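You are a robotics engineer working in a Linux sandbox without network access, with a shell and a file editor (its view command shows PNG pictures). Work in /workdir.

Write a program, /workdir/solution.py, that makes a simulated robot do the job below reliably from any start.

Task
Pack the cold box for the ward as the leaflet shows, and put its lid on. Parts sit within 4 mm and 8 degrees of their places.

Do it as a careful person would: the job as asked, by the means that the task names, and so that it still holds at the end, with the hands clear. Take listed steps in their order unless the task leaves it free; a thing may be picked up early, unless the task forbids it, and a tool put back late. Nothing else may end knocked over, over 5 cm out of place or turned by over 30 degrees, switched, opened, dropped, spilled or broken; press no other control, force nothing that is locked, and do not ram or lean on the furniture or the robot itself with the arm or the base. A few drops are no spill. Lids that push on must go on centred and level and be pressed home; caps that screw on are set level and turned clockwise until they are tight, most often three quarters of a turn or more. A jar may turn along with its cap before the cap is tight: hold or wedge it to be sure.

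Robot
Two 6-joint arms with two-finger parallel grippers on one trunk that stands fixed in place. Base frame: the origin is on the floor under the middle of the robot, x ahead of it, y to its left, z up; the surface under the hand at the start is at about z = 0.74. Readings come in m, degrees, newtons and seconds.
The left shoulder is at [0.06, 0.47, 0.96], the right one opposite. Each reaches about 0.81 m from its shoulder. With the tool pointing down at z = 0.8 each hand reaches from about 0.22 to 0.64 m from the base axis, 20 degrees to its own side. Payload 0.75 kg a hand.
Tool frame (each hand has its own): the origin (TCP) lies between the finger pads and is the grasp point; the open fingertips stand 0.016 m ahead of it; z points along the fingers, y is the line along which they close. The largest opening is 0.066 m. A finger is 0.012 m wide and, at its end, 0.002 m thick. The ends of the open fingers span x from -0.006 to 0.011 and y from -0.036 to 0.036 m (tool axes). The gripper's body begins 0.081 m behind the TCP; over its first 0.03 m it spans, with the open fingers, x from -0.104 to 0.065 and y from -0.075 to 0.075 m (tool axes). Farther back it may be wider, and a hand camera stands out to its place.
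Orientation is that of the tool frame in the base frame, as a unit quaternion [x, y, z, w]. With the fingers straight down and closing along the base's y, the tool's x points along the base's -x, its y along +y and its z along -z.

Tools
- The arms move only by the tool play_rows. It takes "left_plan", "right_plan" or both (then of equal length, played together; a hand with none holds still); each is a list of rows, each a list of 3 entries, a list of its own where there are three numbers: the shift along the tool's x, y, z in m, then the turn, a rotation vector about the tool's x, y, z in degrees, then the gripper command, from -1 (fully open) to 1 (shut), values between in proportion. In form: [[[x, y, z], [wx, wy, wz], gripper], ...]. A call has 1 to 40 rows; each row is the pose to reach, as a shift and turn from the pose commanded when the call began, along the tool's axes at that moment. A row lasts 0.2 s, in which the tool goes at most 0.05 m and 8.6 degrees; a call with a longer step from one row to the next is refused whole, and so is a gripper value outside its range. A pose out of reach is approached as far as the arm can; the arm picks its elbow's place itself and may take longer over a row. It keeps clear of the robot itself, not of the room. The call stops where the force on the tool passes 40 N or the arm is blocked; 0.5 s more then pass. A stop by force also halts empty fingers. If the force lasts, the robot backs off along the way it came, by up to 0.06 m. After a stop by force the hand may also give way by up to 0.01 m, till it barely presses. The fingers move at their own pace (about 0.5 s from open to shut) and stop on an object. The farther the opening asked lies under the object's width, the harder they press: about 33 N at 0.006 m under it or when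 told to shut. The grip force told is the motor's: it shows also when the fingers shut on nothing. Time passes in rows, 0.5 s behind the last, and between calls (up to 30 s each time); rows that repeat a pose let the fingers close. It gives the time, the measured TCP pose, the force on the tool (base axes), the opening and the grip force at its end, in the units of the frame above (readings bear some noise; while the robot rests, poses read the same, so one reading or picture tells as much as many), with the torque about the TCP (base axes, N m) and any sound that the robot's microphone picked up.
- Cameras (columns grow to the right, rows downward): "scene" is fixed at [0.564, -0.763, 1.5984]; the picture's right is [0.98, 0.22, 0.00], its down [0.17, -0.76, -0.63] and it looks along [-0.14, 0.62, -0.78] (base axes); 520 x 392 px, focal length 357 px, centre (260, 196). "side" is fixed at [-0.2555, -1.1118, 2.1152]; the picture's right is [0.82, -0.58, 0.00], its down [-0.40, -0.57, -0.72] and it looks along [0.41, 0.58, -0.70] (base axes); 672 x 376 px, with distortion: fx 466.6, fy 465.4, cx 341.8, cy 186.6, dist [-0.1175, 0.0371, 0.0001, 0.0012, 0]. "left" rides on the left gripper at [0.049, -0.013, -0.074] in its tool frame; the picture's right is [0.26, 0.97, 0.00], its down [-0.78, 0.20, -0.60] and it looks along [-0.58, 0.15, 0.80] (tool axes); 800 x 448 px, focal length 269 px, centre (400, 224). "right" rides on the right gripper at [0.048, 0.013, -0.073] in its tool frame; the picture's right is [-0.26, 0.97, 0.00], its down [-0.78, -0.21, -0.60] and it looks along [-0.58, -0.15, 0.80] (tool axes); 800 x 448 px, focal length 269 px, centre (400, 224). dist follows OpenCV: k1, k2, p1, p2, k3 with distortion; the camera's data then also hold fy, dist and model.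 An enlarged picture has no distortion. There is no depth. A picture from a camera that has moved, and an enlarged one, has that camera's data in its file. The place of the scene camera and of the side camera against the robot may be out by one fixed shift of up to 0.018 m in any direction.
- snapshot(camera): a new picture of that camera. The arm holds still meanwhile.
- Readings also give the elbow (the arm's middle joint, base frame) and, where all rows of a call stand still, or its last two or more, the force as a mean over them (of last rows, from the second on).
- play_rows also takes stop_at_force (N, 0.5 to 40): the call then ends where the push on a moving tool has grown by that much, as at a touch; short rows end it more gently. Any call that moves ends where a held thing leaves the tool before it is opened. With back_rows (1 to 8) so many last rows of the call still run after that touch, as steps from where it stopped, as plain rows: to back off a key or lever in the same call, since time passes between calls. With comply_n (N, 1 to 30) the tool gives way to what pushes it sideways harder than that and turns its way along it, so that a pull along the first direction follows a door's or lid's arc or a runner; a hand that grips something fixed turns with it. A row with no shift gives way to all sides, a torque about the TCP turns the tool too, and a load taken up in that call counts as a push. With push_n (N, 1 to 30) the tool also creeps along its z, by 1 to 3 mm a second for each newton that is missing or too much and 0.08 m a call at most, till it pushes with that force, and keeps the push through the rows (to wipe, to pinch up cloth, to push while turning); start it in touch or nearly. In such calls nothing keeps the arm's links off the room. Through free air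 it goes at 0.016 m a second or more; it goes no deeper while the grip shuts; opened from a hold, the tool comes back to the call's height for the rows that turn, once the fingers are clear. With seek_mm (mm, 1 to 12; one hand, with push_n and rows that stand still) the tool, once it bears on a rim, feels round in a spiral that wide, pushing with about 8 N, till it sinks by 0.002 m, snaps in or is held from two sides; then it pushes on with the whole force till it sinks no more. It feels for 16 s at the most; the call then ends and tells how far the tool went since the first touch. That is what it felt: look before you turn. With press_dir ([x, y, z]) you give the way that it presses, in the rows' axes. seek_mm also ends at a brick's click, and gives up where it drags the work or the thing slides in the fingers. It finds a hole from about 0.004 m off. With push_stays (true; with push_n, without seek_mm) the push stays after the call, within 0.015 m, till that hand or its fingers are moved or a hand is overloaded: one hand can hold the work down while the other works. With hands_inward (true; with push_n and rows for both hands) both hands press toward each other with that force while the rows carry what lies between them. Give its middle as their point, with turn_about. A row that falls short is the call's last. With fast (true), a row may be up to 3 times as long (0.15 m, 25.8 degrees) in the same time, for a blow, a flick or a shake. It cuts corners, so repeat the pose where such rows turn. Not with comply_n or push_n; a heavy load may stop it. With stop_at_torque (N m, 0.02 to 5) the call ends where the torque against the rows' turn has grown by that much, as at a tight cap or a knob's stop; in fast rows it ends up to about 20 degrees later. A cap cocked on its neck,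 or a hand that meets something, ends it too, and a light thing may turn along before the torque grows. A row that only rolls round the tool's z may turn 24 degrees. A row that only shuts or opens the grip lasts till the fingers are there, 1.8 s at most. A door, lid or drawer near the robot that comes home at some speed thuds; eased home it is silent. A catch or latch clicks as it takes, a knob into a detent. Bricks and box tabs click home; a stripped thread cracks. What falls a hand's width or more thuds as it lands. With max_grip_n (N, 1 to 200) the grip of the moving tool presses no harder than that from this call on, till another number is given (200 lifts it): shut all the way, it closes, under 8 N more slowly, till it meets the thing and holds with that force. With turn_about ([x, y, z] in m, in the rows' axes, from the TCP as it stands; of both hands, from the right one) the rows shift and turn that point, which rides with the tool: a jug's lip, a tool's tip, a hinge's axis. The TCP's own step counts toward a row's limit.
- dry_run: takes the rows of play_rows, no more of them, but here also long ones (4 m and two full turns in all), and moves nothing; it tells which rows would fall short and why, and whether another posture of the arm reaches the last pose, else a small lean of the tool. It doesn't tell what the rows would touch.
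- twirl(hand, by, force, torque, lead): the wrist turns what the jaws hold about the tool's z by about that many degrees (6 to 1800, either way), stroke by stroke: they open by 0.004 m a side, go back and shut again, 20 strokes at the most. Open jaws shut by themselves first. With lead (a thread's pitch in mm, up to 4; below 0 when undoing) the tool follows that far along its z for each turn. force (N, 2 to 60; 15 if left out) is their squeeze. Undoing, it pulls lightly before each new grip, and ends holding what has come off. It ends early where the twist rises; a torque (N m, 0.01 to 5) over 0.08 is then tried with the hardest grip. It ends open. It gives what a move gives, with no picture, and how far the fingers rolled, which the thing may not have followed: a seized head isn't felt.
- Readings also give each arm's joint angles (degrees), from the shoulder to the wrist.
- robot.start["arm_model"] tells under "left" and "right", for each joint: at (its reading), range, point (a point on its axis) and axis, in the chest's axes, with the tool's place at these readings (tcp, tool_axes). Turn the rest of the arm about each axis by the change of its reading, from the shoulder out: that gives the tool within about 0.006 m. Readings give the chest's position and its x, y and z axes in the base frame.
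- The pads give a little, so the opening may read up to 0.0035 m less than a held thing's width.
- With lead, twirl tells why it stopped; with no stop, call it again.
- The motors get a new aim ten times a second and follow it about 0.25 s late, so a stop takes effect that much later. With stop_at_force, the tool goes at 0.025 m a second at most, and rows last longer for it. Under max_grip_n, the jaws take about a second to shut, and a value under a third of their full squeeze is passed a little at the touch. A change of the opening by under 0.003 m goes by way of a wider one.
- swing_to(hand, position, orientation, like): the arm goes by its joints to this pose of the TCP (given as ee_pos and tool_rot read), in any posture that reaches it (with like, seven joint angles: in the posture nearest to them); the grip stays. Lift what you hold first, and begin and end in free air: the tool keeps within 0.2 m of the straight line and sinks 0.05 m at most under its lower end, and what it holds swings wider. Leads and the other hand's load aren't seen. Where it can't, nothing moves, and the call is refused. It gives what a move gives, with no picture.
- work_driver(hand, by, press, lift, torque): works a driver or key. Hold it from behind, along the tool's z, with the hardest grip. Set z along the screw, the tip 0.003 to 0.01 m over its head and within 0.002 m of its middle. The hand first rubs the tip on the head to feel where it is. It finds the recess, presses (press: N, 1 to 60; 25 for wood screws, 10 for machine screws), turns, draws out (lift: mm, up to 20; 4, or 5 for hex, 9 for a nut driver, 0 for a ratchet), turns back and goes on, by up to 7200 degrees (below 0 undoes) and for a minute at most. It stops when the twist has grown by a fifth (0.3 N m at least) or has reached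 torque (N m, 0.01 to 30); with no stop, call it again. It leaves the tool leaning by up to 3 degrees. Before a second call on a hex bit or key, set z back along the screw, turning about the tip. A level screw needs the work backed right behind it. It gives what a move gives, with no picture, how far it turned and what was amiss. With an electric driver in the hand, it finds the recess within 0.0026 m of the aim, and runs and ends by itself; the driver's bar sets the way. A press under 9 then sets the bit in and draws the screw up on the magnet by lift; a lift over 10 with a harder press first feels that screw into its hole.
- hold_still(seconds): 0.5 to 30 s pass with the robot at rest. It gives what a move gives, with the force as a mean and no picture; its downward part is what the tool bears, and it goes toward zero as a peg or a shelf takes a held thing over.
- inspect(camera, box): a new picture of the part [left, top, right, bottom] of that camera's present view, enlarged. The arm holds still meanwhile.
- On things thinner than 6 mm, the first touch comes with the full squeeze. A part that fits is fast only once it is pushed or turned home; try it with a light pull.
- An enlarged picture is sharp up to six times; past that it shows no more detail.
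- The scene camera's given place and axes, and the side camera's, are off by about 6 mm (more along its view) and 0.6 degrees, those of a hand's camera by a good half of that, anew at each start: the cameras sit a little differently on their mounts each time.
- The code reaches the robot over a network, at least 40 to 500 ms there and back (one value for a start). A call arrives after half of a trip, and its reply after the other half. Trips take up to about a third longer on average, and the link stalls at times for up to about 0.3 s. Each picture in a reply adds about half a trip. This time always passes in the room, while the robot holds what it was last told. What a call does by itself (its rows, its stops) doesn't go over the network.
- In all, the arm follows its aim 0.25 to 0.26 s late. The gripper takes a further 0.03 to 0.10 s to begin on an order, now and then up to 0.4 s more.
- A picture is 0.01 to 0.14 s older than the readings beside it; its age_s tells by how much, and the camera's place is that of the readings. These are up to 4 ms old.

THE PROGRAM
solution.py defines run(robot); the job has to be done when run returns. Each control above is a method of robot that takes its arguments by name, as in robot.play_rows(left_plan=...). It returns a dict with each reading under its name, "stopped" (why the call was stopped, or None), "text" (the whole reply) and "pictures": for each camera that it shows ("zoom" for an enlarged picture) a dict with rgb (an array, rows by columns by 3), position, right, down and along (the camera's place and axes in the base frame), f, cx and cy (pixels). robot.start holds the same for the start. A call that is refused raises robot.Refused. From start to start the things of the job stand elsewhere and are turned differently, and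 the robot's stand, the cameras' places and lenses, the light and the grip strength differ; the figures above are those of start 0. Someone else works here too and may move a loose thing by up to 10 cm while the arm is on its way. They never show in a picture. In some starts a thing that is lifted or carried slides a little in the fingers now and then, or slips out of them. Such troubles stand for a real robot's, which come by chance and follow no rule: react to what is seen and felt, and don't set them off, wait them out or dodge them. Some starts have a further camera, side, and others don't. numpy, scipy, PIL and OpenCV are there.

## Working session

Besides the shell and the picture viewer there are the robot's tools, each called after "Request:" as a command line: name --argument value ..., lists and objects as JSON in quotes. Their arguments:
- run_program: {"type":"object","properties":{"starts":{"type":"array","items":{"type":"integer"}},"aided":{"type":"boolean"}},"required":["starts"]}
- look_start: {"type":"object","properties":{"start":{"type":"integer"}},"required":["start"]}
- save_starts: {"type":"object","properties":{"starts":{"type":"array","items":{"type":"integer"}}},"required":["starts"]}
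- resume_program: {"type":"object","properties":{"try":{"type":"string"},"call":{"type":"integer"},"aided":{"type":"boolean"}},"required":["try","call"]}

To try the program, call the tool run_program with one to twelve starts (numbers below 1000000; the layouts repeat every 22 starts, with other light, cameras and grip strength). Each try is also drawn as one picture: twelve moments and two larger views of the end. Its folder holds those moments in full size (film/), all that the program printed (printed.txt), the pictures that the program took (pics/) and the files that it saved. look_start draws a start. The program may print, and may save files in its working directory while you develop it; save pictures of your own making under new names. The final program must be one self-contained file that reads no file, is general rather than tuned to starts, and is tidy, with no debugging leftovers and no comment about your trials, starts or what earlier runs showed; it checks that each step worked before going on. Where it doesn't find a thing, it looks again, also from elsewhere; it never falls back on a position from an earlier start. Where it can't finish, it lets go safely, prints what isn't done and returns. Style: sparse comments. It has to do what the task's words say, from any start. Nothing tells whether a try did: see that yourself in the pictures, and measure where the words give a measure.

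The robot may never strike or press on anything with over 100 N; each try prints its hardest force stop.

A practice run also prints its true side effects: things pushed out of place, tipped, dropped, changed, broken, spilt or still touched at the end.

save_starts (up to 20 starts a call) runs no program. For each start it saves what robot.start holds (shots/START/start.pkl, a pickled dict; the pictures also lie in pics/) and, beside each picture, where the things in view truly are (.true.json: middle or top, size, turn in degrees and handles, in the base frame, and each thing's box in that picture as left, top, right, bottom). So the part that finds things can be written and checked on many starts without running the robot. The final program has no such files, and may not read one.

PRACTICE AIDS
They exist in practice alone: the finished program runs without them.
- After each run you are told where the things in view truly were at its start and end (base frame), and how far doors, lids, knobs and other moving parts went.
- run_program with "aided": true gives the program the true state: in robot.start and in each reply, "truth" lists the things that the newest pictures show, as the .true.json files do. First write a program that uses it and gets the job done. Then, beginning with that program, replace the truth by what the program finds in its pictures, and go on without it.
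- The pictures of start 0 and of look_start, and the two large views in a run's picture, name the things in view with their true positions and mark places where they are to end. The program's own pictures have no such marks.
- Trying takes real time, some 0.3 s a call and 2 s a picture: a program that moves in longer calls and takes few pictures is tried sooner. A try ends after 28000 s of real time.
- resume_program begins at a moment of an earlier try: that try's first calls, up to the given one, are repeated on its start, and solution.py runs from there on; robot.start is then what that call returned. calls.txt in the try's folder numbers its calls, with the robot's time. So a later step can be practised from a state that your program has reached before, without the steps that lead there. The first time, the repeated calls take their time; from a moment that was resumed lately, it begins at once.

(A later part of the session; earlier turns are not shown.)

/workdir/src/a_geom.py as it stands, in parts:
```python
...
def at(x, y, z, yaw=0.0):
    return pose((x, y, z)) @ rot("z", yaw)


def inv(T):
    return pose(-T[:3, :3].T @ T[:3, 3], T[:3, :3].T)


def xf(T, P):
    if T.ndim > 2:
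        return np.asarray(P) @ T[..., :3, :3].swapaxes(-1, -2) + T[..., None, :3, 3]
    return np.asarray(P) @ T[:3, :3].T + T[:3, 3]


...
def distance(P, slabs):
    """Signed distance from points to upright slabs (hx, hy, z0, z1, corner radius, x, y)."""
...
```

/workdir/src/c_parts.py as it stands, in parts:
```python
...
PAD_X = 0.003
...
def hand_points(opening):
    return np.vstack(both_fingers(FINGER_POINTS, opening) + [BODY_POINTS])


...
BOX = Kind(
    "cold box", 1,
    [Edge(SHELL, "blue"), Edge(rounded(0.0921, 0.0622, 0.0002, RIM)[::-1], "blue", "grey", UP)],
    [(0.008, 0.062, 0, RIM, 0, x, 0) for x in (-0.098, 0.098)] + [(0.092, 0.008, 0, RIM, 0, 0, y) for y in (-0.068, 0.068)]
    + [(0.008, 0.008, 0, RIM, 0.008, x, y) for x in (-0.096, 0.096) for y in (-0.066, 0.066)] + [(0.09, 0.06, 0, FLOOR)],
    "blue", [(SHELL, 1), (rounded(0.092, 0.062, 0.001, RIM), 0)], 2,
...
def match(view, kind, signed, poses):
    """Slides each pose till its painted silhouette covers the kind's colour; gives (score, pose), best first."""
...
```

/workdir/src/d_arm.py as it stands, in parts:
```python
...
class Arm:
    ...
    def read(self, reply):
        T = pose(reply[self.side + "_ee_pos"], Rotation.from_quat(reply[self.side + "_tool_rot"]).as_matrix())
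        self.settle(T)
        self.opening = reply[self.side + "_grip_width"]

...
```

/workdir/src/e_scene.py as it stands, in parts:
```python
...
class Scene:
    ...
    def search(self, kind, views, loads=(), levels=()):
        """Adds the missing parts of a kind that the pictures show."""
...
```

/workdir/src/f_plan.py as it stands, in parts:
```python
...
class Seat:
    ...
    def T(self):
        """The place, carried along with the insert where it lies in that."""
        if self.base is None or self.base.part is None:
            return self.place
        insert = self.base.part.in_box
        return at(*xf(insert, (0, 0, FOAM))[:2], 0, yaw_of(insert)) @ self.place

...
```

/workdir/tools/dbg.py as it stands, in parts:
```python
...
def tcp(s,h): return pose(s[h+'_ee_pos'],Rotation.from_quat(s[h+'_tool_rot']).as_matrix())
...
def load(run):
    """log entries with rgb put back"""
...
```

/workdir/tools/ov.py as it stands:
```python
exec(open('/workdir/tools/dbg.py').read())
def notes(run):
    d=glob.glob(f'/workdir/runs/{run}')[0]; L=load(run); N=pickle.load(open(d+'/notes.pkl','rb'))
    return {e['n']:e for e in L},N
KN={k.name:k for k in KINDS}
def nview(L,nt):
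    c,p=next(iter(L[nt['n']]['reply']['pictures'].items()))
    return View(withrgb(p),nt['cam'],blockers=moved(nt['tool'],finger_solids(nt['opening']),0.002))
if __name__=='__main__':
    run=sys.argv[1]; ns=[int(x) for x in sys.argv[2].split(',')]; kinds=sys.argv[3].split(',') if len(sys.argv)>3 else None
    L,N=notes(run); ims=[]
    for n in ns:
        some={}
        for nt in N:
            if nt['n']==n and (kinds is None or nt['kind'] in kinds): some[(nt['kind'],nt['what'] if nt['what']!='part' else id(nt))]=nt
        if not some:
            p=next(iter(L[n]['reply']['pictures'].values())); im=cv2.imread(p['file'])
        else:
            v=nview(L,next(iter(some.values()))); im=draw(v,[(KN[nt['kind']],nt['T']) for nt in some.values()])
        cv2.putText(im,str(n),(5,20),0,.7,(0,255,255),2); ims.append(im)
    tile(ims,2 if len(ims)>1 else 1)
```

```bash
cd /workdir && for s in 2 11 12 16; do echo == $s; grep -E "MOVE|SEATED|align|enter|home" runs/016_start$s/debug.txt | awk '/MOVE vial insert/{exit} {print}' | cut -c1-150; done
```

```text
== 2
 21 MOVE vial right at [ 0.372 -0.019  0.772] a3 p0 c4.2 > [ 0.34 -0.2 ] tilt 0 yaw 0 t=43
 36 MOVE logger left at [0.402 0.042 0.77 ] a2 p-7 c4.4 > [0.37 0.24] tilt 0 yaw 90 t=97
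 52 MOVE cold box left at [0.527 0.059 0.789] a0 p0 c0.1 > [0.3 0. ] tilt 0 yaw -103 t=130
 64 MOVE cool pack right at [ 0.49  -0.429  0.779] a12 p-7 c1.1  t=157
 77    align [0.9 1.7 93.1 mm -0.3 -0.4 -0.3 deg] 2.1 TRUE centre in box [ 74.   2. 145.] yaw 0 tilt 1
 79    enter [1.1 0.8 72.7 mm -0.1 0.3 0.0 deg] 1.4 TRUE centre in box [ 74.   1. 125.] yaw 0 tilt 1
 81    align [0.9 -0.4 60.6 mm -0.2 0.5 0.2 deg] 1.2 TRUE centre in box [ 79.   0. 113.] yaw 0 tilt 1
 83    enter [0.9 0.4 40.7 mm -0.1 0.1 0.3 deg] 1.2 TRUE centre in box [79.  0. 92.] yaw 0 tilt 1
 84    home [0.7 -0.4 27.2 mm -0.0 -0.1 0.3 deg] 1.0 
 85    home [0.2 0.6 13.8 mm 0.2 -0.1 -0.1 deg] 0.7 
 86    home [-1.3 0.6 1.0 mm 0.2 0.2 0.0 deg] 1.5 
 90  SEATED cool pack True [78.7  1.4 51.9] err 2.0 mm 1.1 deg TRUE centre in box [79.  3. 53.] yaw 0 tilt 0
 90 MOVE cool pack right at [ 0.584 -0.351  0.784] a0 p22 c1.6  t=199
108    align [-0.5 2.7 90.9 mm 0.0 -0.5 0.0 deg] 2.8 TRUE centre in box [-74.   4. 142.] yaw 179 tilt 1
110    enter [1.5 0.6 68.0 mm -0.1 -0.3 0.0 deg] 1.7 TRUE centre in box [-72.   1. 120.] yaw 179 tilt 1
112    align [2.1 1.1 54.5 mm -0.1 -0.1 -0.0 deg] 2.4 TRUE centre in box [-76.   2. 106.] yaw 179 tilt 1
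114    align [3.1 -0.8 55.8 mm -0.3 -0.5 0.0 deg] 3.2 TRUE centre in box [-75.   0. 107.] yaw 179 tilt 1
116    align [1.7 1.1 59.3 mm 0.2 -0.2 -0.0 deg] 2.1 TRUE centre in box [-76.   2. 111.] yaw 179 tilt 1
118    align [-1.2 -0.8 62.5 mm -0.1 0.2 0.3 deg] 1.8 TRUE centre in box [-79.   1. 114.] yaw -180 tilt 1
120    enter [-0.5 1.8 42.0 mm 0.4 0.1 -0.1 deg] 1.9 TRUE centre in box [-78.   3.  93.] yaw 179 tilt 2
121    home [-0.2 0.2 31.0 mm 0.3 0.2 0.1 deg] 0.3 
122    home [0.7 0.7 18.0 mm 0.3 0.0 0.1 deg] 1.1 
123    home [-1.2 1.2 7.1 mm 0.4 0.3 -0.2 deg] 1.9 
124    home [-1.9 1.8 1.7 mm 0.0 0.7 -0.2 deg] 2.7 
128  SEATED cool pack True [-80.8   2.5  54.8] err 3.9 mm 0.4 deg TRUE centre in box [-79.   3.  53.] yaw 179 tilt 0
== 11
 21 MOVE cold box left at [0.405 0.018 0.79 ] a10 p0 c0.2 > [0.3 0. ] tilt 0 yaw 11 t=45
 33 MOVE cool pack right at [ 0.495 -0.436  0.778] a12 p-7 c1.2  t=83
 46    align [-0.1 3.8 94.0 mm 0.3 -0.0 0.0 deg] 3.9 TRUE centre in box [-74.   3. 146.] yaw -180 tilt 1
 48    align [-0.8 -0.9 90.0 mm -0.2 0.5 -0.2 deg] 1.4 TRUE centre in box [-74.  -1. 142.] yaw -180 tilt 0
 50    enter [1.6 0.0 72.3 mm 0.1 0.0 -0.2 deg] 1.8 TRUE centre in box [-72.  -0. 124.] yaw -180 tilt 0
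 52    align [2.1 -2.6 57.7 mm -0.3 0.1 -0.2 deg] 3.6 TRUE centre in box [-75.  -2. 110.] yaw -180 tilt 1
 54    align [-0.6 -1.7 58.9 mm -0.5 0.4 0.0 deg] 1.8 TRUE centre in box [-78.  -2. 111.] yaw -180 tilt 1
 56    enter [2.6 3.0 55.1 mm 0.4 -0.8 -0.0 deg] 4.0 TRUE centre in box [-75.   3. 107.] yaw -180 tilt 1
 60    align [0.4 2.7 61.7 mm 0.4 -0.3 0.1 deg] 2.8 TRUE centre in box [-77.   2. 113.] yaw -180 tilt 1
 62    align [-0.3 0.8 61.5 mm 0.1 -0.1 0.1 deg] 0.9 TRUE centre in box [-79.   0. 113.] yaw -180 tilt 0
 64    enter [-0.6 1.2 40.9 mm -0.2 0.2 -0.1 deg] 1.4 TRUE centre in box [-78.   1.  93.] yaw -180 tilt 0
 65    home [-0.3 1.6 29.0 mm -0.0 0.2 -0.1 deg] 1.7 
 66    home [-0.4 1.9 15.8 mm 0.2 0.1 -0.3 deg] 2.1 
 67    home [0.2 2.4 1.1 mm 0.3 -0.0 -0.2 deg] 2.5 
 71  SEATED cool pack True [-77.5   2.3  53.5] err 2.4 mm 1.4 deg TRUE centre in box [-78.   2.  53.] yaw -180 tilt 0
 71 MOVE cool pack right at [ 0.57  -0.343  0.781] a12 p22 c2.2  t=136
 83    align [-2.2 0.4 90.7 mm 0.1 0.4 0.3 deg] 2.5 TRUE centre in box [ 73.  -0. 143.] yaw 0 tilt 1
 85    enter [0.9 1.1 75.5 mm 0.3 -0.2 -0.2 deg] 1.6 TRUE centre in box [ 76.   1. 128.] yaw 0 tilt 2
 87    align [-0.7 1.3 61.2 mm 0.1 -0.0 -0.0 deg] 1.5 TRUE centre in box [ 79.   1. 114.] yaw 0 tilt 1
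 89    enter [-0.2 2.2 42.8 mm 0.5 0.2 0.2 deg] 2.3 TRUE centre in box [79.  3. 95.] yaw 0 tilt 1
 90    home [-1.3 1.4 29.7 mm 0.0 -0.0 -0.2 deg] 2.1 
 91    home [-0.7 1.9 17.2 mm 0.0 -0.1 0.2 deg] 2.1 
 92    home [-1.0 2.0 4.6 mm 0.0 -0.1 0.2 deg] 2.4 
 93    home [-0.7 2.1 0.2 mm 0.1 -0.2 0.2 deg] 2.3 
 97  SEATED cool pack True [79.4  1.5 52.9] err 2.3 mm 0.9 deg TRUE centre in box [80.  2. 53.] yaw 0 tilt 0
== 12
 21 MOVE vial left at [0.37  0.214 0.771] a22 p0 c3.8 > [0.28 0.16] tilt 0 yaw 0 t=41
 35 MOVE cold box left at [0.55  0.162 0.789] a12 p0 c0.0 > [0.42 0.16] tilt 0 yaw -109 t=91
 47 MOVE cool pack right at [ 0.574 -0.352  0.778] a17 p0 c5.0 > [0.28 0.  ] tilt 0 yaw 150 t=112
 62 MOVE cool pack left at [0.282 0.005 0.781] a12 p-7 c1.1  t=144
 76    align [0.7 -0.8 91.9 mm 0.5 0.6 -0.1 deg] 1.2 TRUE centre in box [-73.  -1. 144.] yaw 0 tilt 0
 78    enter [2.3 -0.4 70.8 mm 0.0 -0.3 0.1 deg] 2.4 TRUE centre in box [-73.   0. 122.] yaw 0 tilt 1
 80    align [3.2 -0.7 59.1 mm 0.1 -0.1 0.3 deg] 3.5 TRUE centre in box [-75.  -1. 110.] yaw 0 tilt 1
 82    align [0.6 -0.2 58.2 mm 0.2 0.2 -0.1 deg] 0.7 TRUE centre in box [-78.   1. 110.] yaw 0 tilt 1
 84    enter [-0.2 -0.2 41.2 mm 0.0 -0.0 -0.4 deg] 0.7 TRUE centre in box [-78.   1.  93.] yaw 0 tilt 1
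 85    home [-1.4 -0.4 27.5 mm -0.2 0.0 -0.4 deg] 1.9 
 86    home [-1.4 0.8 14.4 mm -0.2 0.0 -0.4 deg] 2.0 
 87    home [-1.1 2.9 1.6 mm 0.6 -0.0 -0.4 deg] 3.3 
 91  SEATED cool pack True [-77.    1.6  51.5] err 2.2 mm 1.2 deg TRUE centre in box [-78.   3.  53.] yaw 0 tilt 0
 91 MOVE cool pack right at [ 0.548 -0.207  0.788] a19 p0 c5.1 > [0.28 0.  ] tilt 0 yaw 150 t=184
106 MOVE cool pack left at [0.284 0.003 0.782] a12 p-7 c1.4  t=213
120    align [0.5 0.8 94.1 mm 0.1 -0.3 0.2 deg] 1.1 TRUE centre in box [ 73.   1. 146.] yaw 0 tilt 0
122    enter [-1.2 0.5 71.3 mm 0.3 0.1 -4.0 deg] 5.2 TRUE centre in box [ 72.   1. 122.] yaw -4 tilt 1
124    align [-2.6 0.9 60.4 mm -0.1 0.0 -0.3 deg] 3.0 TRUE centre in box [ 74.   1. 111.] yaw 0 tilt 1
126    align [-0.3 -1.2 57.6 mm -0.1 0.1 -0.3 deg] 1.5 TRUE centre in box [ 77.  -1. 109.] yaw 0 tilt 1
128    enter [-0.1 -2.9 40.7 mm -0.2 -0.1 -0.0 deg] 2.9 TRUE centre in box [77. -2. 92.] yaw 0 tilt 1
129    home [-0.2 -1.9 27.7 mm -0.2 -0.1 -0.0 deg] 1.9 
130    home [-0.5 -1.9 13.9 mm -0.2 0.1 0.0 deg] 2.0 
131    home [0.9 0.7 1.7 mm 0.4 -0.4 0.3 deg] 1.4 
135  SEATED cool pack True [78.2 -0.5 53.1] err 0.5 mm 0.6 deg TRUE centre in box [78.  0. 53.] yaw 0 tilt 0
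== 16
 21 MOVE cold box left at [0.542 0.016 0.79 ] a13 p15 c0.4 > [0.33 0.  ] tilt 0 yaw 30 t=49
 33 MOVE cool pack right at [ 0.548 -0.331  0.782] a0 p-7 c1.1  t=88
 47    align [-0.7 0.1 93.0 mm -0.2 0.4 -0.1 deg] 0.7 TRUE centre in box [-74.  -0. 145.] yaw -180 tilt 0
 49    enter [0.8 2.5 72.5 mm 0.4 -0.2 -0.4 deg] 2.8 TRUE centre in box [-72.   3. 124.] yaw 179 tilt 1
 51    align [0.7 2.9 59.5 mm 0.3 -0.4 -0.4 deg] 3.2 TRUE centre in box [-77.   3. 111.] yaw 179 tilt 1
 53    align [-2.3 0.2 57.4 mm -0.2 0.6 0.0 deg] 2.4 TRUE centre in box [-79.   1. 109.] yaw -180 tilt 0
 55    align [-1.3 -0.3 57.8 mm -0.2 0.5 -0.0 deg] 1.3 TRUE centre in box [-78.   0. 110.] yaw -180 tilt 0
 57    enter [4.3 2.5 55.0 mm 0.2 -1.3 -0.0 deg] 5.0 TRUE centre in box [-74.   2. 107.] yaw -180 tilt 2
 61    align [1.3 1.0 60.6 mm 0.2 -0.3 -0.2 deg] 1.8 TRUE centre in box [-76.   1. 113.] yaw -180 tilt 1
 63    enter [0.4 1.4 41.6 mm -0.0 0.3 -0.2 deg] 1.5 TRUE centre in box [-77.   1.  93.] yaw -180 tilt 0
 64    home [0.4 1.8 29.8 mm 0.3 -0.0 -0.2 deg] 1.9 
 65    home [0.8 1.3 17.7 mm 0.1 0.0 -0.3 deg] 1.7 
 66    home [0.8 1.6 5.7 mm 0.2 -0.1 -0.2 deg] 1.9 
 67    home [1.5 2.1 1.2 mm 0.3 -0.3 -0.3 deg] 2.8 
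 71  SEATED cool pack True [-77.6   2.7  53.6] err 2.9 mm 1.0 deg TRUE centre in box [-77.   3.  53.] yaw -180 tilt 0
 71 MOVE cool pack right at [ 0.406 -0.405  0.746] a1 p82 c21.1 > [ 0.26 -0.35] tilt 90 yaw 59 t=152
 86 MOVE cool pack right at [ 0.28  -0.319  0.748] a0 p52 c10.9 > [ 0.34 -0.2 ] tilt 0 yaw 150 t=187
100 MOVE cool pack right at [ 0.341 -0.198  0.778] a12 p22 c2.6  t=217
115    align [-3.0 3.2 89.4 mm 0.4 0.5 0.4 deg] 4.7 TRUE centre in box [ 73.   2. 141.] yaw 0 tilt 1
117    align [0.9 1.2 95.3 mm 0.1 -0.2 0.2 deg] 1.6 TRUE centre in box [ 75.   0. 146.] yaw -1 tilt 1
119    enter [-0.0 0.3 70.7 mm 0.1 0.0 -0.1 deg] 0.4 TRUE centre in box [ 75.  -0. 122.] yaw -1 tilt 1
121    align [-3.5 -2.9 54.2 mm -0.6 0.5 0.1 deg] 4.6 TRUE centre in box [ 76.  -3. 105.] yaw -1 tilt 1
123    align [0.5 -0.5 63.4 mm -0.2 0.1 0.2 deg] 0.9 TRUE centre in box [ 79.  -1. 115.] yaw -1 tilt 1
125    enter [0.3 -0.1 41.0 mm 0.2 0.1 0.0 deg] 0.4 TRUE centre in box [79. -1. 92.] yaw -1 tilt 1
126    home [0.6 -0.4 27.5 mm -0.0 -0.1 0.1 deg] 0.8 
127    home [1.2 -0.4 22.5 mm -0.1 -0.4 0.1 deg] 1.3 
129    home [2.5 0.5 22.5 mm 0.1 -0.8 0.1 deg] 2.6 
131    home [3.4 1.5 22.6 mm 0.6 -1.4 -0.0 deg] 3.8 
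138    align [-0.4 6.3 90.0 mm 0.6 0.1 0.3 deg] 6.4 TRUE centre in box [ 74.   7. 141.] yaw 0 tilt 1
140    align [0.4 0.9 94.5 mm 0.3 -0.0 -0.1 deg] 1.0 TRUE centre in box [ 76.   1. 145.] yaw -1 tilt 1
142    enter [-1.4 -1.8 70.0 mm -0.2 0.3 -0.1 deg] 2.4 TRUE centre in box [ 73.  -1. 121.] yaw -1 tilt 1
144    align [-1.4 -1.2 57.9 mm -0.2 0.2 -0.0 deg] 1.8 TRUE centre in box [ 77.  -1. 109.] yaw -1 tilt 1
146    enter [-2.5 -2.0 36.2 mm -0.6 0.6 0.2 deg] 3.3 TRUE centre in box [77. -1. 87.] yaw 0 tilt 1
147    home [-1.6 -2.5 20.9 mm -0.5 0.2 -0.0 deg] 3.0 
148    home [-1.9 -1.6 5.8 mm -0.3 0.3 0.1 deg] 2.6 
149    home [1.4 -1.1 2.1 mm -0.1 -0.4 0.0 deg] 1.8 
153  SEATED cool pack True [78.4 -1.1 55. ] err 1.6 mm 0.4 deg TRUE centre in box [78. -0. 53.] yaw 0 tilt 0
```

View /workdir/runs/016_start12/film.png

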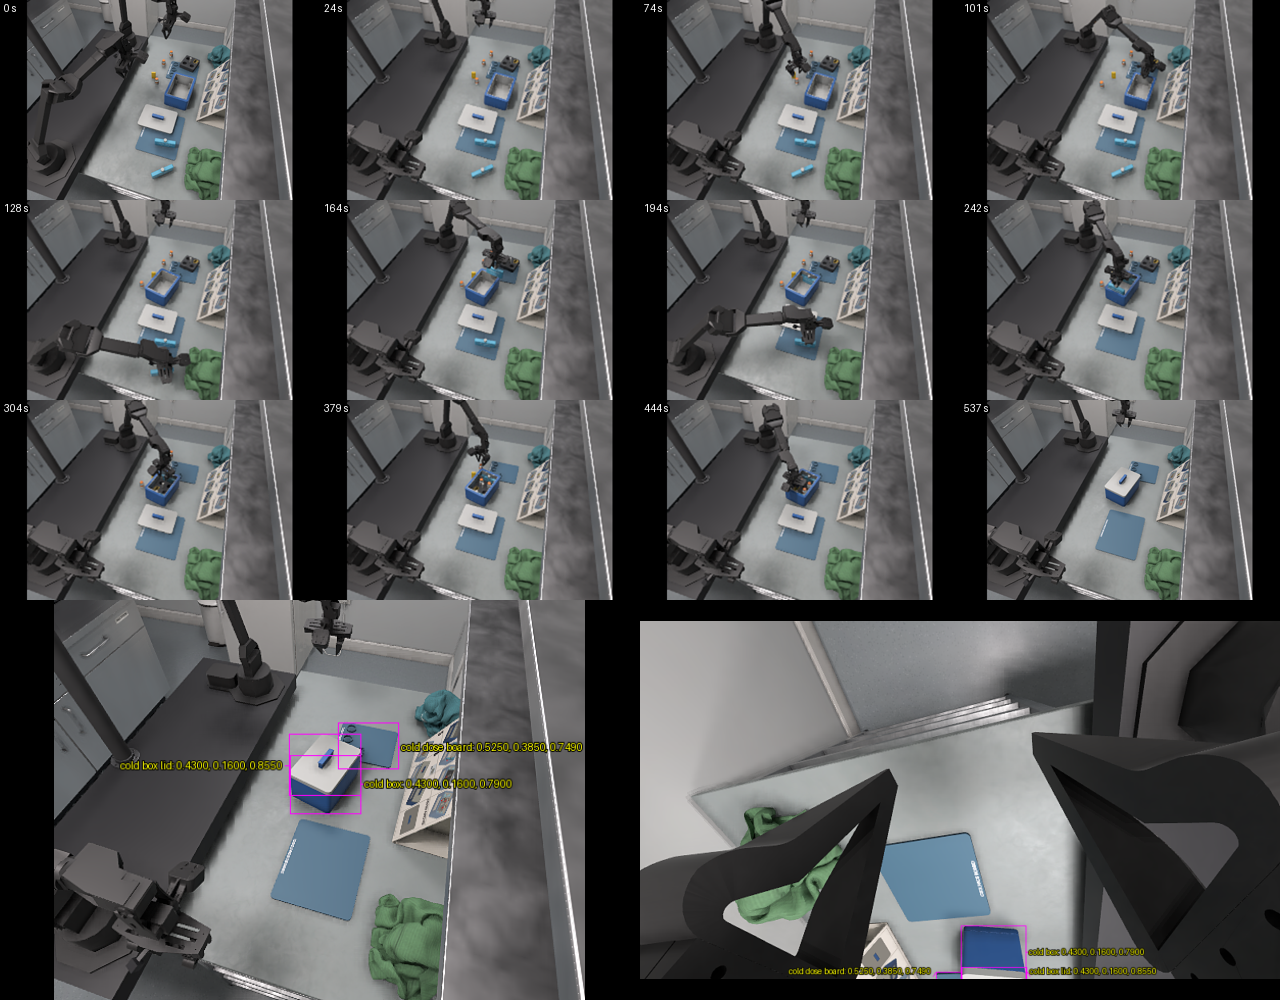

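```bash
cd /workdir && cat > tools/t38.py <<'E'
exec(open('/workdir/tools/ov.py').read().split("if __name__")[0])
import re
for run in sorted(glob.glob('runs/016*')+glob.glob('runs/015*')):
    L={e['n']:e for e in pickle.load(open(run+'/log.pkl','rb'))}; N=pickle.load(open(run+'/notes.pkl','rb')); mv=''
    for line in open(run+'/debug.txt'):
        if 'MOVE' in line: mv=re.search(r'a\d+ p-?\d+',line).group(0)
        m=re.match(r' *(\d+) +home \[(\S+) (\S+) (\S+) mm',line)
        if not m: continue
        n=int(m.group(1)); ld=[x for x in N if x['n']<n and x['what']=='load'][-1]; bx=[x for x in N if x['n']<=n-1 and x['kind']=='cold box' and x['count']>30]
        if ld['kind']!='cool pack': continue
        h='left' if 'left_plan' in L[n]['args'] else 'right'
        r=L[n]['reply']; T1=tcp(r,h); T0=tcp(L[ld['n']-1]['reply'],h); tool=ld['tool']@inv(T0)@T1; B=bx[-1]['T']
        R=T1[:3,:3]; F=R.T@(np.array(r[h+'_contact_force'])); tau=R.T@np.array(r[h+'_wrist_torque'])
        W=xf(inv(B)@tool,hand_points(ld['opening'])); hold=inv(ld['tool'])@ld['T']
        if r[h+'_contact_force'][2]>9 and float(m.group(4))>6 or int(mv.split('p')[1])>15 and 12<float(m.group(4))<24:
            edge=xf(inv(tool)@B,(.09*np.sign(W[0,0]),(inv(B)@tool)[1,3],.1))
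            print(run[5:],n,mv,'h',m.group(4),'x',m.group(2),'cap in tool',(xf(hold,(0,0,.066))*1e3).round(1),'rim edge',(edge*1e3).round(1),'model %.1f'%(1e3*distance(W,BOX.slabs).min()),'F',F.round(0),'tau',tau.round(2))
E
python3 tools/t38.py
```

```text
015_start1 79 a0 p22 h 22.5 x -11.6 cap in tool [ 7.3 -0.6  6.8] rim edge [ 6.5  0.  12.7] model -1.2 F [  0.  -3. -22.] tau [ 0.05  0.32 -0.09]
015_start1 99 a0 p22 h 21.9 x -13.5 cap in tool [ 7.4 -0.3  6.9] rim edge [ 8.2  0.  11.5] model -1.5 F [ -4.  -3. -22.] tau [-0.05  0.26 -0.15]
015_start1 119 a0 p22 h 19.5 x -9.9 cap in tool [ 6.7 -0.5  7.4] rim edge [ 1.3  0.4 13.3] model -0.6 F [ -4.  -6. -22.] tau [ 0.21  0.18 -0.01]
015_start1 139 a0 p22 h 12.4 x -6.6 cap in tool [ 6.7 -0.5  7.9] rim edge [-1.8  0.7 10. ] model -3.2 F [ -4.  -6. -20.] tau [-0.1   0.03 -0.03]
015_start1 198 a12 p22 h 21.3 x -10.1 cap in tool [ 6.1 -0.6  7.5] rim edge [ 4.1  0.2 13.1] model -0.4 F [ -2.  -2. -20.] tau [ 0.02  0.35 -0.13]
015_start1 224 a12 p22 h 18.2 x -9.5 cap in tool [ 6.  -0.6  7.8] rim edge [ 1.6  0.3 11.9] model -1.6 F [ -4.  -5. -22.] tau [ 0.12  0.19 -0.05]
015_start1 260 a12 p30 h 20.2 x -10.4 cap in tool [ 5.7 -0.7  7.7] rim edge [ 4.6  0.2 11.9] model -1.2 F [ -2.  -4. -21.] tau [ 0.04  0.33 -0.1 ]
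015_start1 286 a12 p30 h 15.6 x -8.4 cap in tool [ 5.3 -0.8  8.4] rim edge [-1.5  0.5 11.8] model -2.1 F [ -5.  -4. -19.] tau [ 0.22  0.09 -0.  ]
015_start1 308 a12 p30 h 11.7 x -7.0 cap in tool [ 6.  -0.4  7.9] rim edge [-3.2  0.9 10.9] model -2.7 F [ -3.  -4. -19.] tau [-0.15  0.03  0.08]
015_start1 326 a12 p30 h 10.3 x -7.3 cap in tool [ 6.2 -0.4  7.6] rim edge [-3.7  1.1  9. ] model -4.4 F [ -5.  -6. -18.] tau [-0.17  0.06 -0.02]
015_start1 362 a12 p37 h 20.6 x -9.1 cap in tool [ 8.2 -0.5  5.3] rim edge [ 8.4 -0.1 10.6] model -2.5 F [ -2.  -3. -21.] tau [ 0.28  0.26 -0.11]
015_start1 382 a12 p37 h 20.2 x -11.6 cap in tool [ 8.4 -0.4  5.3] rim edge [ 7.3 -0.1  9.6] model -3.2 F [ -3.  -4. -22.] tau [-0.05  0.17 -0.03]
015_start5 117 a0 p22 h 21.9 x -10.2 cap in tool [ 5.2 -0.6  8.8] rim edge [ 3.6  0.2 13.7] model -0.2 F [ -1.   3. -23.] tau [-0.33  0.32  0.06]
015_start9 81 a0 p22 h 19.6 x -11.6 cap in tool [ 7.4 -0.3  8.9] rim edge [ 6.3 -0.1 11.4] model -2.3 F [ -3.  -2. -20.] tau [ 0.01  0.27 -0.12]
015_start9 97 a0 p22 h 16.4 x -8.2 cap in tool [ 7.6 -0.2  9.2] rim edge [ 2.4 -0.  11. ] model -2.2 F [ -2.  -3. -20.] tau [ 0.06  0.23 -0.01]
015_start9 113 a0 p22 h 15.5 x -7.9 cap in tool [ 7.9 -0.2  9.2] rim edge [-0.3 -0.1 11.5] model -1.8 F [ -1.  -2. -21.] tau [ 0.3  0.2 -0.1]
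016_start10 83 a0 p22 h 13.0 x -0.5 cap in tool [ 4.6 -0.4  7.3] rim edge [-7.   0.2  6.4] model 2.2 F [-0. -0. -1.] tau [ 0.04  0.07 -0.06]
016_start11 91 a12 p22 h 17.2 x -0.7 cap in tool [ 4.9 -0.6  7.5] rim edge [-7.2  0.1 12.5] model 4.8 F [-0.  2. -2.] tau [ 0.09  0.14 -0.02]
016_start16 127 a12 p22 h 22.5 x 1.2 cap in tool [ 5.  -0.7  7.1] rim edge [-4.2  0.1 16.1] model 3.6 F [ -1.  -1. -11.] tau [ 0.14  0.38 -0.01]
016_start16 129 a12 p22 h 22.5 x 2.5 cap in tool [ 5.  -0.7  7.1] rim edge [-3.5  0.1 16. ] model 2.9 F [  0.  -4. -16.] tau [ 0.22  0.36 -0.13]
016_start16 131 a12 p22 h 22.6 x 3.4 cap in tool [ 5.  -0.7  7.1] rim edge [-3.1 -0.  16.1] model 2.7 F [ -1.  -2. -13.] tau [0.34 0.03 0.1 ]
016_start16 147 a12 p22 h 20.9 x -1.6 cap in tool [ 5.6 -0.5  9.5] rim edge [-6.1  0.3 18.1] model 6.1 F [-3.  0. -0.] tau [ 0.    0.06 -0.07]
016_start2 122 a0 p22 h 18.0 x 0.7 cap in tool [ 6.4 -0.6  8.5] rim edge [-6.6  0.1 14. ] model 4.9 F [ 3.  2. -3.] tau [-0.03  0.02 -0.03]
016_start3 93 a12 p22 h 21.5 x -1.0 cap in tool [5.3 0.4 7.9] rim edge [-4.1 -0.  15. ] model 3.0 F [ 1. -1. -2.] tau [-0.03 -0.11  0.07]
016_start4 102 a12 p30 h 20.9 x -2.3 cap in tool [ 5.2 -0.6  8.2] rim edge [-4.8 -1.1 19.1] model 5.5 F [ 2. -3. -6.] tau [ 0.02  0.03 -0.02]
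016_start4 104 a12 p30 h 20.0 x -3.3 cap in tool [ 5.2 -0.6  8.2] rim edge [-5.4 -1.1 18.4] model 5.4 F [-2. -2. -5.] tau [-0.08 -0.07 -0.02]
016_start6 134 a0 p37 h 16.7 x 0.6 cap in tool [ 7.  -0.6  8. ] rim edge [-3.4 -0.  15.3] model 2.4 F [ -0.  -2. -10.] tau [-0.06  0.1  -0.09]
016_start6 135 a0 p37 h 16.0 x -1.6 cap in tool [ 7.  -0.6  8. ] rim edge [-2.7 -0.  14.1] model 1.0 F [ -4.  -3. -12.] tau [-0.09  0.23 -0.16]
016_start6 137 a0 p37 h 15.8 x -1.9 cap in tool [ 7.  -0.6  8. ] rim edge [-2.7 -0.1 13.8] model 0.8 F [  2.  -7. -17.] tau [-0.24 -0.07 -0.01]
016_start6 139 a0 p37 h 15.2 x -1.8 cap in tool [ 7.  -0.6  8. ] rim edge [-3.5 -0.2 13.8] model 1.4 F [-5.  1. -3.] tau [-0.13 -0.03 -0.1 ]
016_start9 90 a0 p22 h 18.7 x 0.9 cap in tool [ 7.2 -0.3  8.8] rim edge [-3.   0.  16.1] model 2.5 F [ 1. -3. -7.] tau [0.06 0.15 0.01]
016_start9 91 a0 p22 h 18.7 x -3.2 cap in tool [ 7.2 -0.3  8.8] rim edge [-0.4 -0.  14.6] model 0.4 F [ -1.  -2. -15.] tau [-0.01  0.27 -0.11]
016_start9 93 a0 p22 h 18.8 x -3.6 cap in tool [ 7.2 -0.3  8.8] rim edge [-0.2 -0.  14.7] model 0.5 F [ -0.  -3. -17.] tau [ 0.09  0.15 -0.14]
016_start9 95 a0 p22 h 18.6 x -3.8 cap in tool [ 7.2 -0.3  8.8] rim edge [-0.2 -0.1 14.5] model 0.5 F [-1. -1. -7.] tau [-0.17 -0.11 -0.05]
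```

```bash
cd /workdir && cat > tools/t39.py <<'E'
exec(open('/workdir/tools/ov.py').read().split("if __name__")[0])
import re
rows=[]
for run in sorted(glob.glob('runs/016*')):
    N=pickle.load(open(run+'/notes.pkl','rb'))
    for line in open(run+'/debug.txt'):
        m=re.match(r' *(\d+) MOVE (.*) (left|right) at.* a(\d+) p(-?\d+)',line)
        if not m: continue
        n=int(m.group(1)); ld=[x for x in N if n<x['n']<n+12 and x['what']=='load']
        if not ld or ld[0]['count']<15: continue
        k=KN[ld[0]['kind']]; g=k.grasps[int(m.group(4)),np.argmin(abs(k.pitches-int(m.group(5))))]
        rows.append((k.name,int(m.group(5)),run[9:],m.group(3),xf(inv(ld[0]['tool'])@ld[0]['T'],xf(g,(PAD_X,0,.005)))*1e3-[3,0,5]))
for k in KN:
    R=sorted([r for r in rows if r[0]==k],key=lambda r:r[1])
    if R: print(k,' '.join('p%d:%.1f/%.1f'%(r[1],r[4][0],r[4][2]) for r in R))
E
python3 tools/t39.py; awk '$1>=148 && $1<=240' runs/016_start7/debug.txt | grep -E "insert|align|enter|home|SEATED" | cut -c1-150
```

```text
lid p0:-0.2/-1.2 p0:-1.2/-1.3 p0:2.2/2.5 p0:-2.1/-2.4 p7:-1.0/-2.8 p7:1.4/0.9 p7:0.9/-0.4 p7:-0.5/-1.4 p15:0.9/0.7 p22:0.5/-0.6 p22:1.0/0.5 p37:-1.1/1.0
vial insert p-45:0.7/-0.9 p0:-0.9/-1.8 p0:-0.1/-3.1 p0:-0.6/-0.2 p0:0.2/-0.7 p7:-0.9/-1.5 p7:0.4/-2.6 p7:0.2/-0.9 p7:2.1/0.6 p15:1.2/-1.2 p22:0.7/-0.9 p22:1.4/2.7 p22:2.4/0.6
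cool pack p-15:-0.6/-0.2 p-7:0.2/-0.6 p-7:0.1/-0.4 p-7:2.0/-0.2 p-7:1.3/-0.4 p-7:0.5/-0.6 p-7:1.8/-0.4 p-7:0.4/-0.9 p-7:-1.4/-0.7 p-7:-1.4/-0.5 p-7:0.9/-0.6 p-7:0.9/-0.0 p-7:-0.3/-0.5 p-7:-0.1/-1.1 p0:0.8/-2.5 p0:-0.7/3.1 p0:0.9/-0.8 p0:-0.5/-0.0 p15:1.5/-0.3 p22:-0.1/-1.2 p22:0.5/-1.1 p22:0.3/-1.3 p22:1.7/0.4 p22:0.5/-0.1 p22:2.8/1.4 p22:2.0/0.1 p30:0.2/-0.6 p37:1.0/0.1 p52:-3.0/1.7 p82:-1.0/8.2
vial p-97:0.2/-1.7 p-52:5.4/2.5 p-45:-1.0/-1.7 p-30:2.6/1.2 p-22:0.8/-0.4 p-7:-0.5/0.8 p0:-1.3/-2.0 p0:-0.9/-2.1 p0:0.1/-1.3 p0:1.2/-1.2 p0:-0.1/-2.1 p0:1.0/-1.7 p0:1.0/-1.7 p0:-0.3/0.0 p0:-0.0/-0.9 p0:-1.1/-0.7 p0:-2.7/-2.1 p0:-1.2/-0.7 p0:-0.3/-1.1 p0:-0.9/-2.2 p0:-0.7/-2.2 p0:-0.9/0.1 p0:0.6/-0.8 p0:-1.8/-2.9 p0:-0.2/-0.1 p0:1.6/0.8 p7:-0.0/-1.8 p7:1.9/-0.5 p7:1.8/1.0 p7:0.8/-1.2 p7:0.8/-1.2 p7:-0.8/-2.4 p7:-0.1/-1.8 p7:-0.3/0.5 p7:-1.0/-0.7 p7:-0.9/-0.8 p7:2.1/-0.1 p7:2.1/-0.7 p7:3.1/-0.5 p7:0.9/-0.8 p7:1.1/-0.9 p7:-0.2/-1.6 p15:0.2/-0.5 p15:1.6/-0.4 p15:0.9/-0.1 p15:2.4/1.6 p15:1.0/-1.0 p37:2.0/0.4 p52:-0.9/-1.7
logger p-15:-0.5/-4.5 p-7:2.2/-3.4 p-7:-0.6/1.3 p0:1.3/-1.7 p0:-0.5/-0.4 p0:-0.6/-0.4 p0:-3.1/-3.7 p0:-0.8/-1.6 p0:-0.4/-0.5 p7:-0.8/-2.2 p7:-0.8/-2.2 p7:-2.4/-0.3 p7:2.4/-0.2 p15:2.3/2.4 p52:1.5/-1.6
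148    part vial insert 216 0.66 [-1.3 1.0 0.2 mm -0.4 0.0 -0.1 deg]
148    part vial insert 216 0.66 [-0.1 -0.2 -0.1 mm -0.4 0.1 0.0 deg]
148  SEATED vial insert True [-1.3  1.3 52.2] err 2.0 mm 0.8 deg TRUE centre in box [-2.  1. 52.] yaw 0 tilt 0
160    part vial insert 39 0.43 [1.5 -0.5 -0.8 mm -0.1 -0.4 -0.4 deg]
160    align [-0.2 0.0 28.9 mm -0.5 -0.4 -0.1 deg] 0.3 TRUE centre in box [27. 32. 83.] yaw 165 tilt 0
162    part vial insert 53 0.56 [1.5 -0.5 -0.5 mm -0.1 -0.3 -0.2 deg]
162    enter [0.5 -0.3 9.1 mm 0.8 -0.1 0.2 deg] 0.6 TRUE centre in box [27. 30. 63.] yaw 165 tilt 1
163    home [0.1 -1.6 -1.2 mm 0.0 -0.1 0.2 deg] 1.7 
167    part vial insert 115 0.60 [0.3 -2.1 0.2 mm -0.1 -0.1 0.0 deg]
167  SEATED vial True [28.6 28.9 52.3] err 0.4 mm 0.8 deg TRUE centre in box [28. 28. 53.] yaw 165 tilt 0
180    part vial insert 34 0.35 [-0.2 -0.2 1.1 mm 0.2 -0.1 -0.1 deg]
180    align [5.2 -1.7 36.4 mm -0.1 0.6 0.3 deg] 5.6 TRUE centre in box [-34. -33.  84.] yaw -38 tilt 3
182    part vial insert 39 0.41 [-0.5 0.3 1.3 mm 0.1 -0.1 -0.1 deg]
182    align [1.0 1.4 26.0 mm 0.5 -0.5 -0.4 deg] 1.8 TRUE centre in box [-37. -30.  75.] yaw -39 tilt 3
184    part vial insert 107 0.93 [5.2 -0.6 2.3 mm -0.5 -0.2 0.3 deg]
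184    align [-11.1 1.8 32.7 mm 0.3 0.5 -0.1 deg] 11.3 TRUE centre in box [-42. -31.  83.] yaw -39 tilt 2
186    part vial insert 53 0.68 [2.0 -0.2 -1.3 mm 0.4 -0.1 0.2 deg]
186    align [-0.2 -3.0 27.0 mm -1.2 -0.7 0.0 deg] 3.0 TRUE centre in box [-30. -34.  75.] yaw -38 tilt 2
188    part vial insert 28 0.35 [0.5 1.8 -0.4 mm 0.2 0.3 0.2 deg]
188    enter [6.7 -0.2 6.8 mm 0.1 -0.8 0.2 deg] 6.8 TRUE centre in box [-30. -31.  55.] yaw -38 tilt 3
189    home [3.8 0.5 5.2 mm -0.4 -0.6 -0.3 deg] 3.9 
191    home [3.4 1.0 5.4 mm -0.4 -0.6 -0.2 deg] 3.6 
193    home [2.8 1.5 5.3 mm -0.1 -0.5 -0.1 deg] 3.2 
198    part vial insert 103 0.46 [-4.5 -0.3 -0.4 mm 0.1 0.6 -0.2 deg]
198  SEATED vial True [-27.5 -30.   53.7] err 5.2 mm 1.2 deg TRUE centre in box [-29. -30.  53.] yaw -31 tilt 0
200  SEATED vial True [-28.4 -29.4  53.2] err 6.3 mm 1.2 deg TRUE centre in box [-29. -30.  53.] yaw -31 tilt 0
202  SEATED vial True [-28.2 -29.3  53. ] err 6.3 mm 0.1 deg TRUE centre in box [-29. -30.  53.] yaw -31 tilt 0
205    part vial insert 78 0.37 [-4.6 0.2 -0.4 mm 0.2 0.6 -0.3 deg]
216    part vial insert 11 0.13 [0.1 -0.6 -0.6 mm 0.2 0.2 0.0 deg]
216    align [-3.4 -4.0 31.5 mm -0.5 -0.1 0.2 deg] 5.3 TRUE centre in box [-27.  22.  85.] yaw -26 tilt 0
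218    part vial insert 11 0.15 [-0.2 0.0 -0.8 mm 0.2 0.3 -0.1 deg]
218    align [-1.5 -2.4 28.6 mm -0.3 0.1 -0.4 deg] 2.9 TRUE centre in box [-24.  23.  83.] yaw -26 tilt 0
220    part vial insert 10 0.20 [-0.4 0.0 -0.9 mm 0.2 0.3 -0.1 deg]
220    align [-0.5 0.3 28.3 mm 0.3 -0.1 -0.4 deg] 0.7 TRUE centre in box [-23.  26.  82.] yaw -26 tilt 1
222    part vial insert 11 0.15 [-0.1 -0.4 -0.6 mm 0.2 0.3 0.1 deg]
222    enter [0.5 -4.2 21.0 mm -0.7 0.2 0.1 deg] 4.3 TRUE centre in box [-22.  22.  75.] yaw -26 tilt 0
226    part vial insert 13 0.14 [-0.3 0.3 -0.8 mm 0.2 0.3 0.1 deg]
226    align [2.2 -3.8 32.2 mm -0.6 0.0 0.0 deg] 4.5 TRUE centre in box [-20.  22.  86.] yaw -26 tilt 0
228    part vial insert 12 0.17 [-0.5 0.3 -0.8 mm 0.2 0.3 0.1 deg]
228    align [2.2 -1.2 31.3 mm -0.1 -0.2 0.1 deg] 2.5 TRUE centre in box [-20.  25.  85.] yaw -26 tilt 0
230    part vial insert 10 0.15 [-0.5 0.9 -1.0 mm 0.2 0.3 0.1 deg]
230    align [-0.1 -0.4 30.5 mm 0.0 0.0 0.1 deg] 0.4 TRUE centre in box [-23.  25.  85.] yaw -26 tilt 0
232    part vial insert 12 0.15 [-0.1 0.4 -0.6 mm 0.2 0.2 0.1 deg]
232    enter [-0.9 -4.3 20.9 mm -0.9 0.2 -0.1 deg] 4.4 TRUE centre in box [-23.  22.  75.] yaw -26 tilt 1
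236    part vial insert 10 0.20 [-0.5 -0.0 -0.9 mm 0.2 0.3 -0.1 deg]
236    align [-0.6 -0.5 29.0 mm 0.0 -0.1 -0.3 deg] 0.9 TRUE centre in box [-23.  25.  83.] yaw -26 tilt 0
238    part vial insert 13 0.16 [-0.0 0.6 -0.7 mm 0.2 0.3 0.0 deg]
238    enter [-1.4 -4.2 21.0 mm -0.7 0.2 0.1 deg] 4.5 TRUE centre in box [-25.  22.  75.] yaw -26 tilt 0
```

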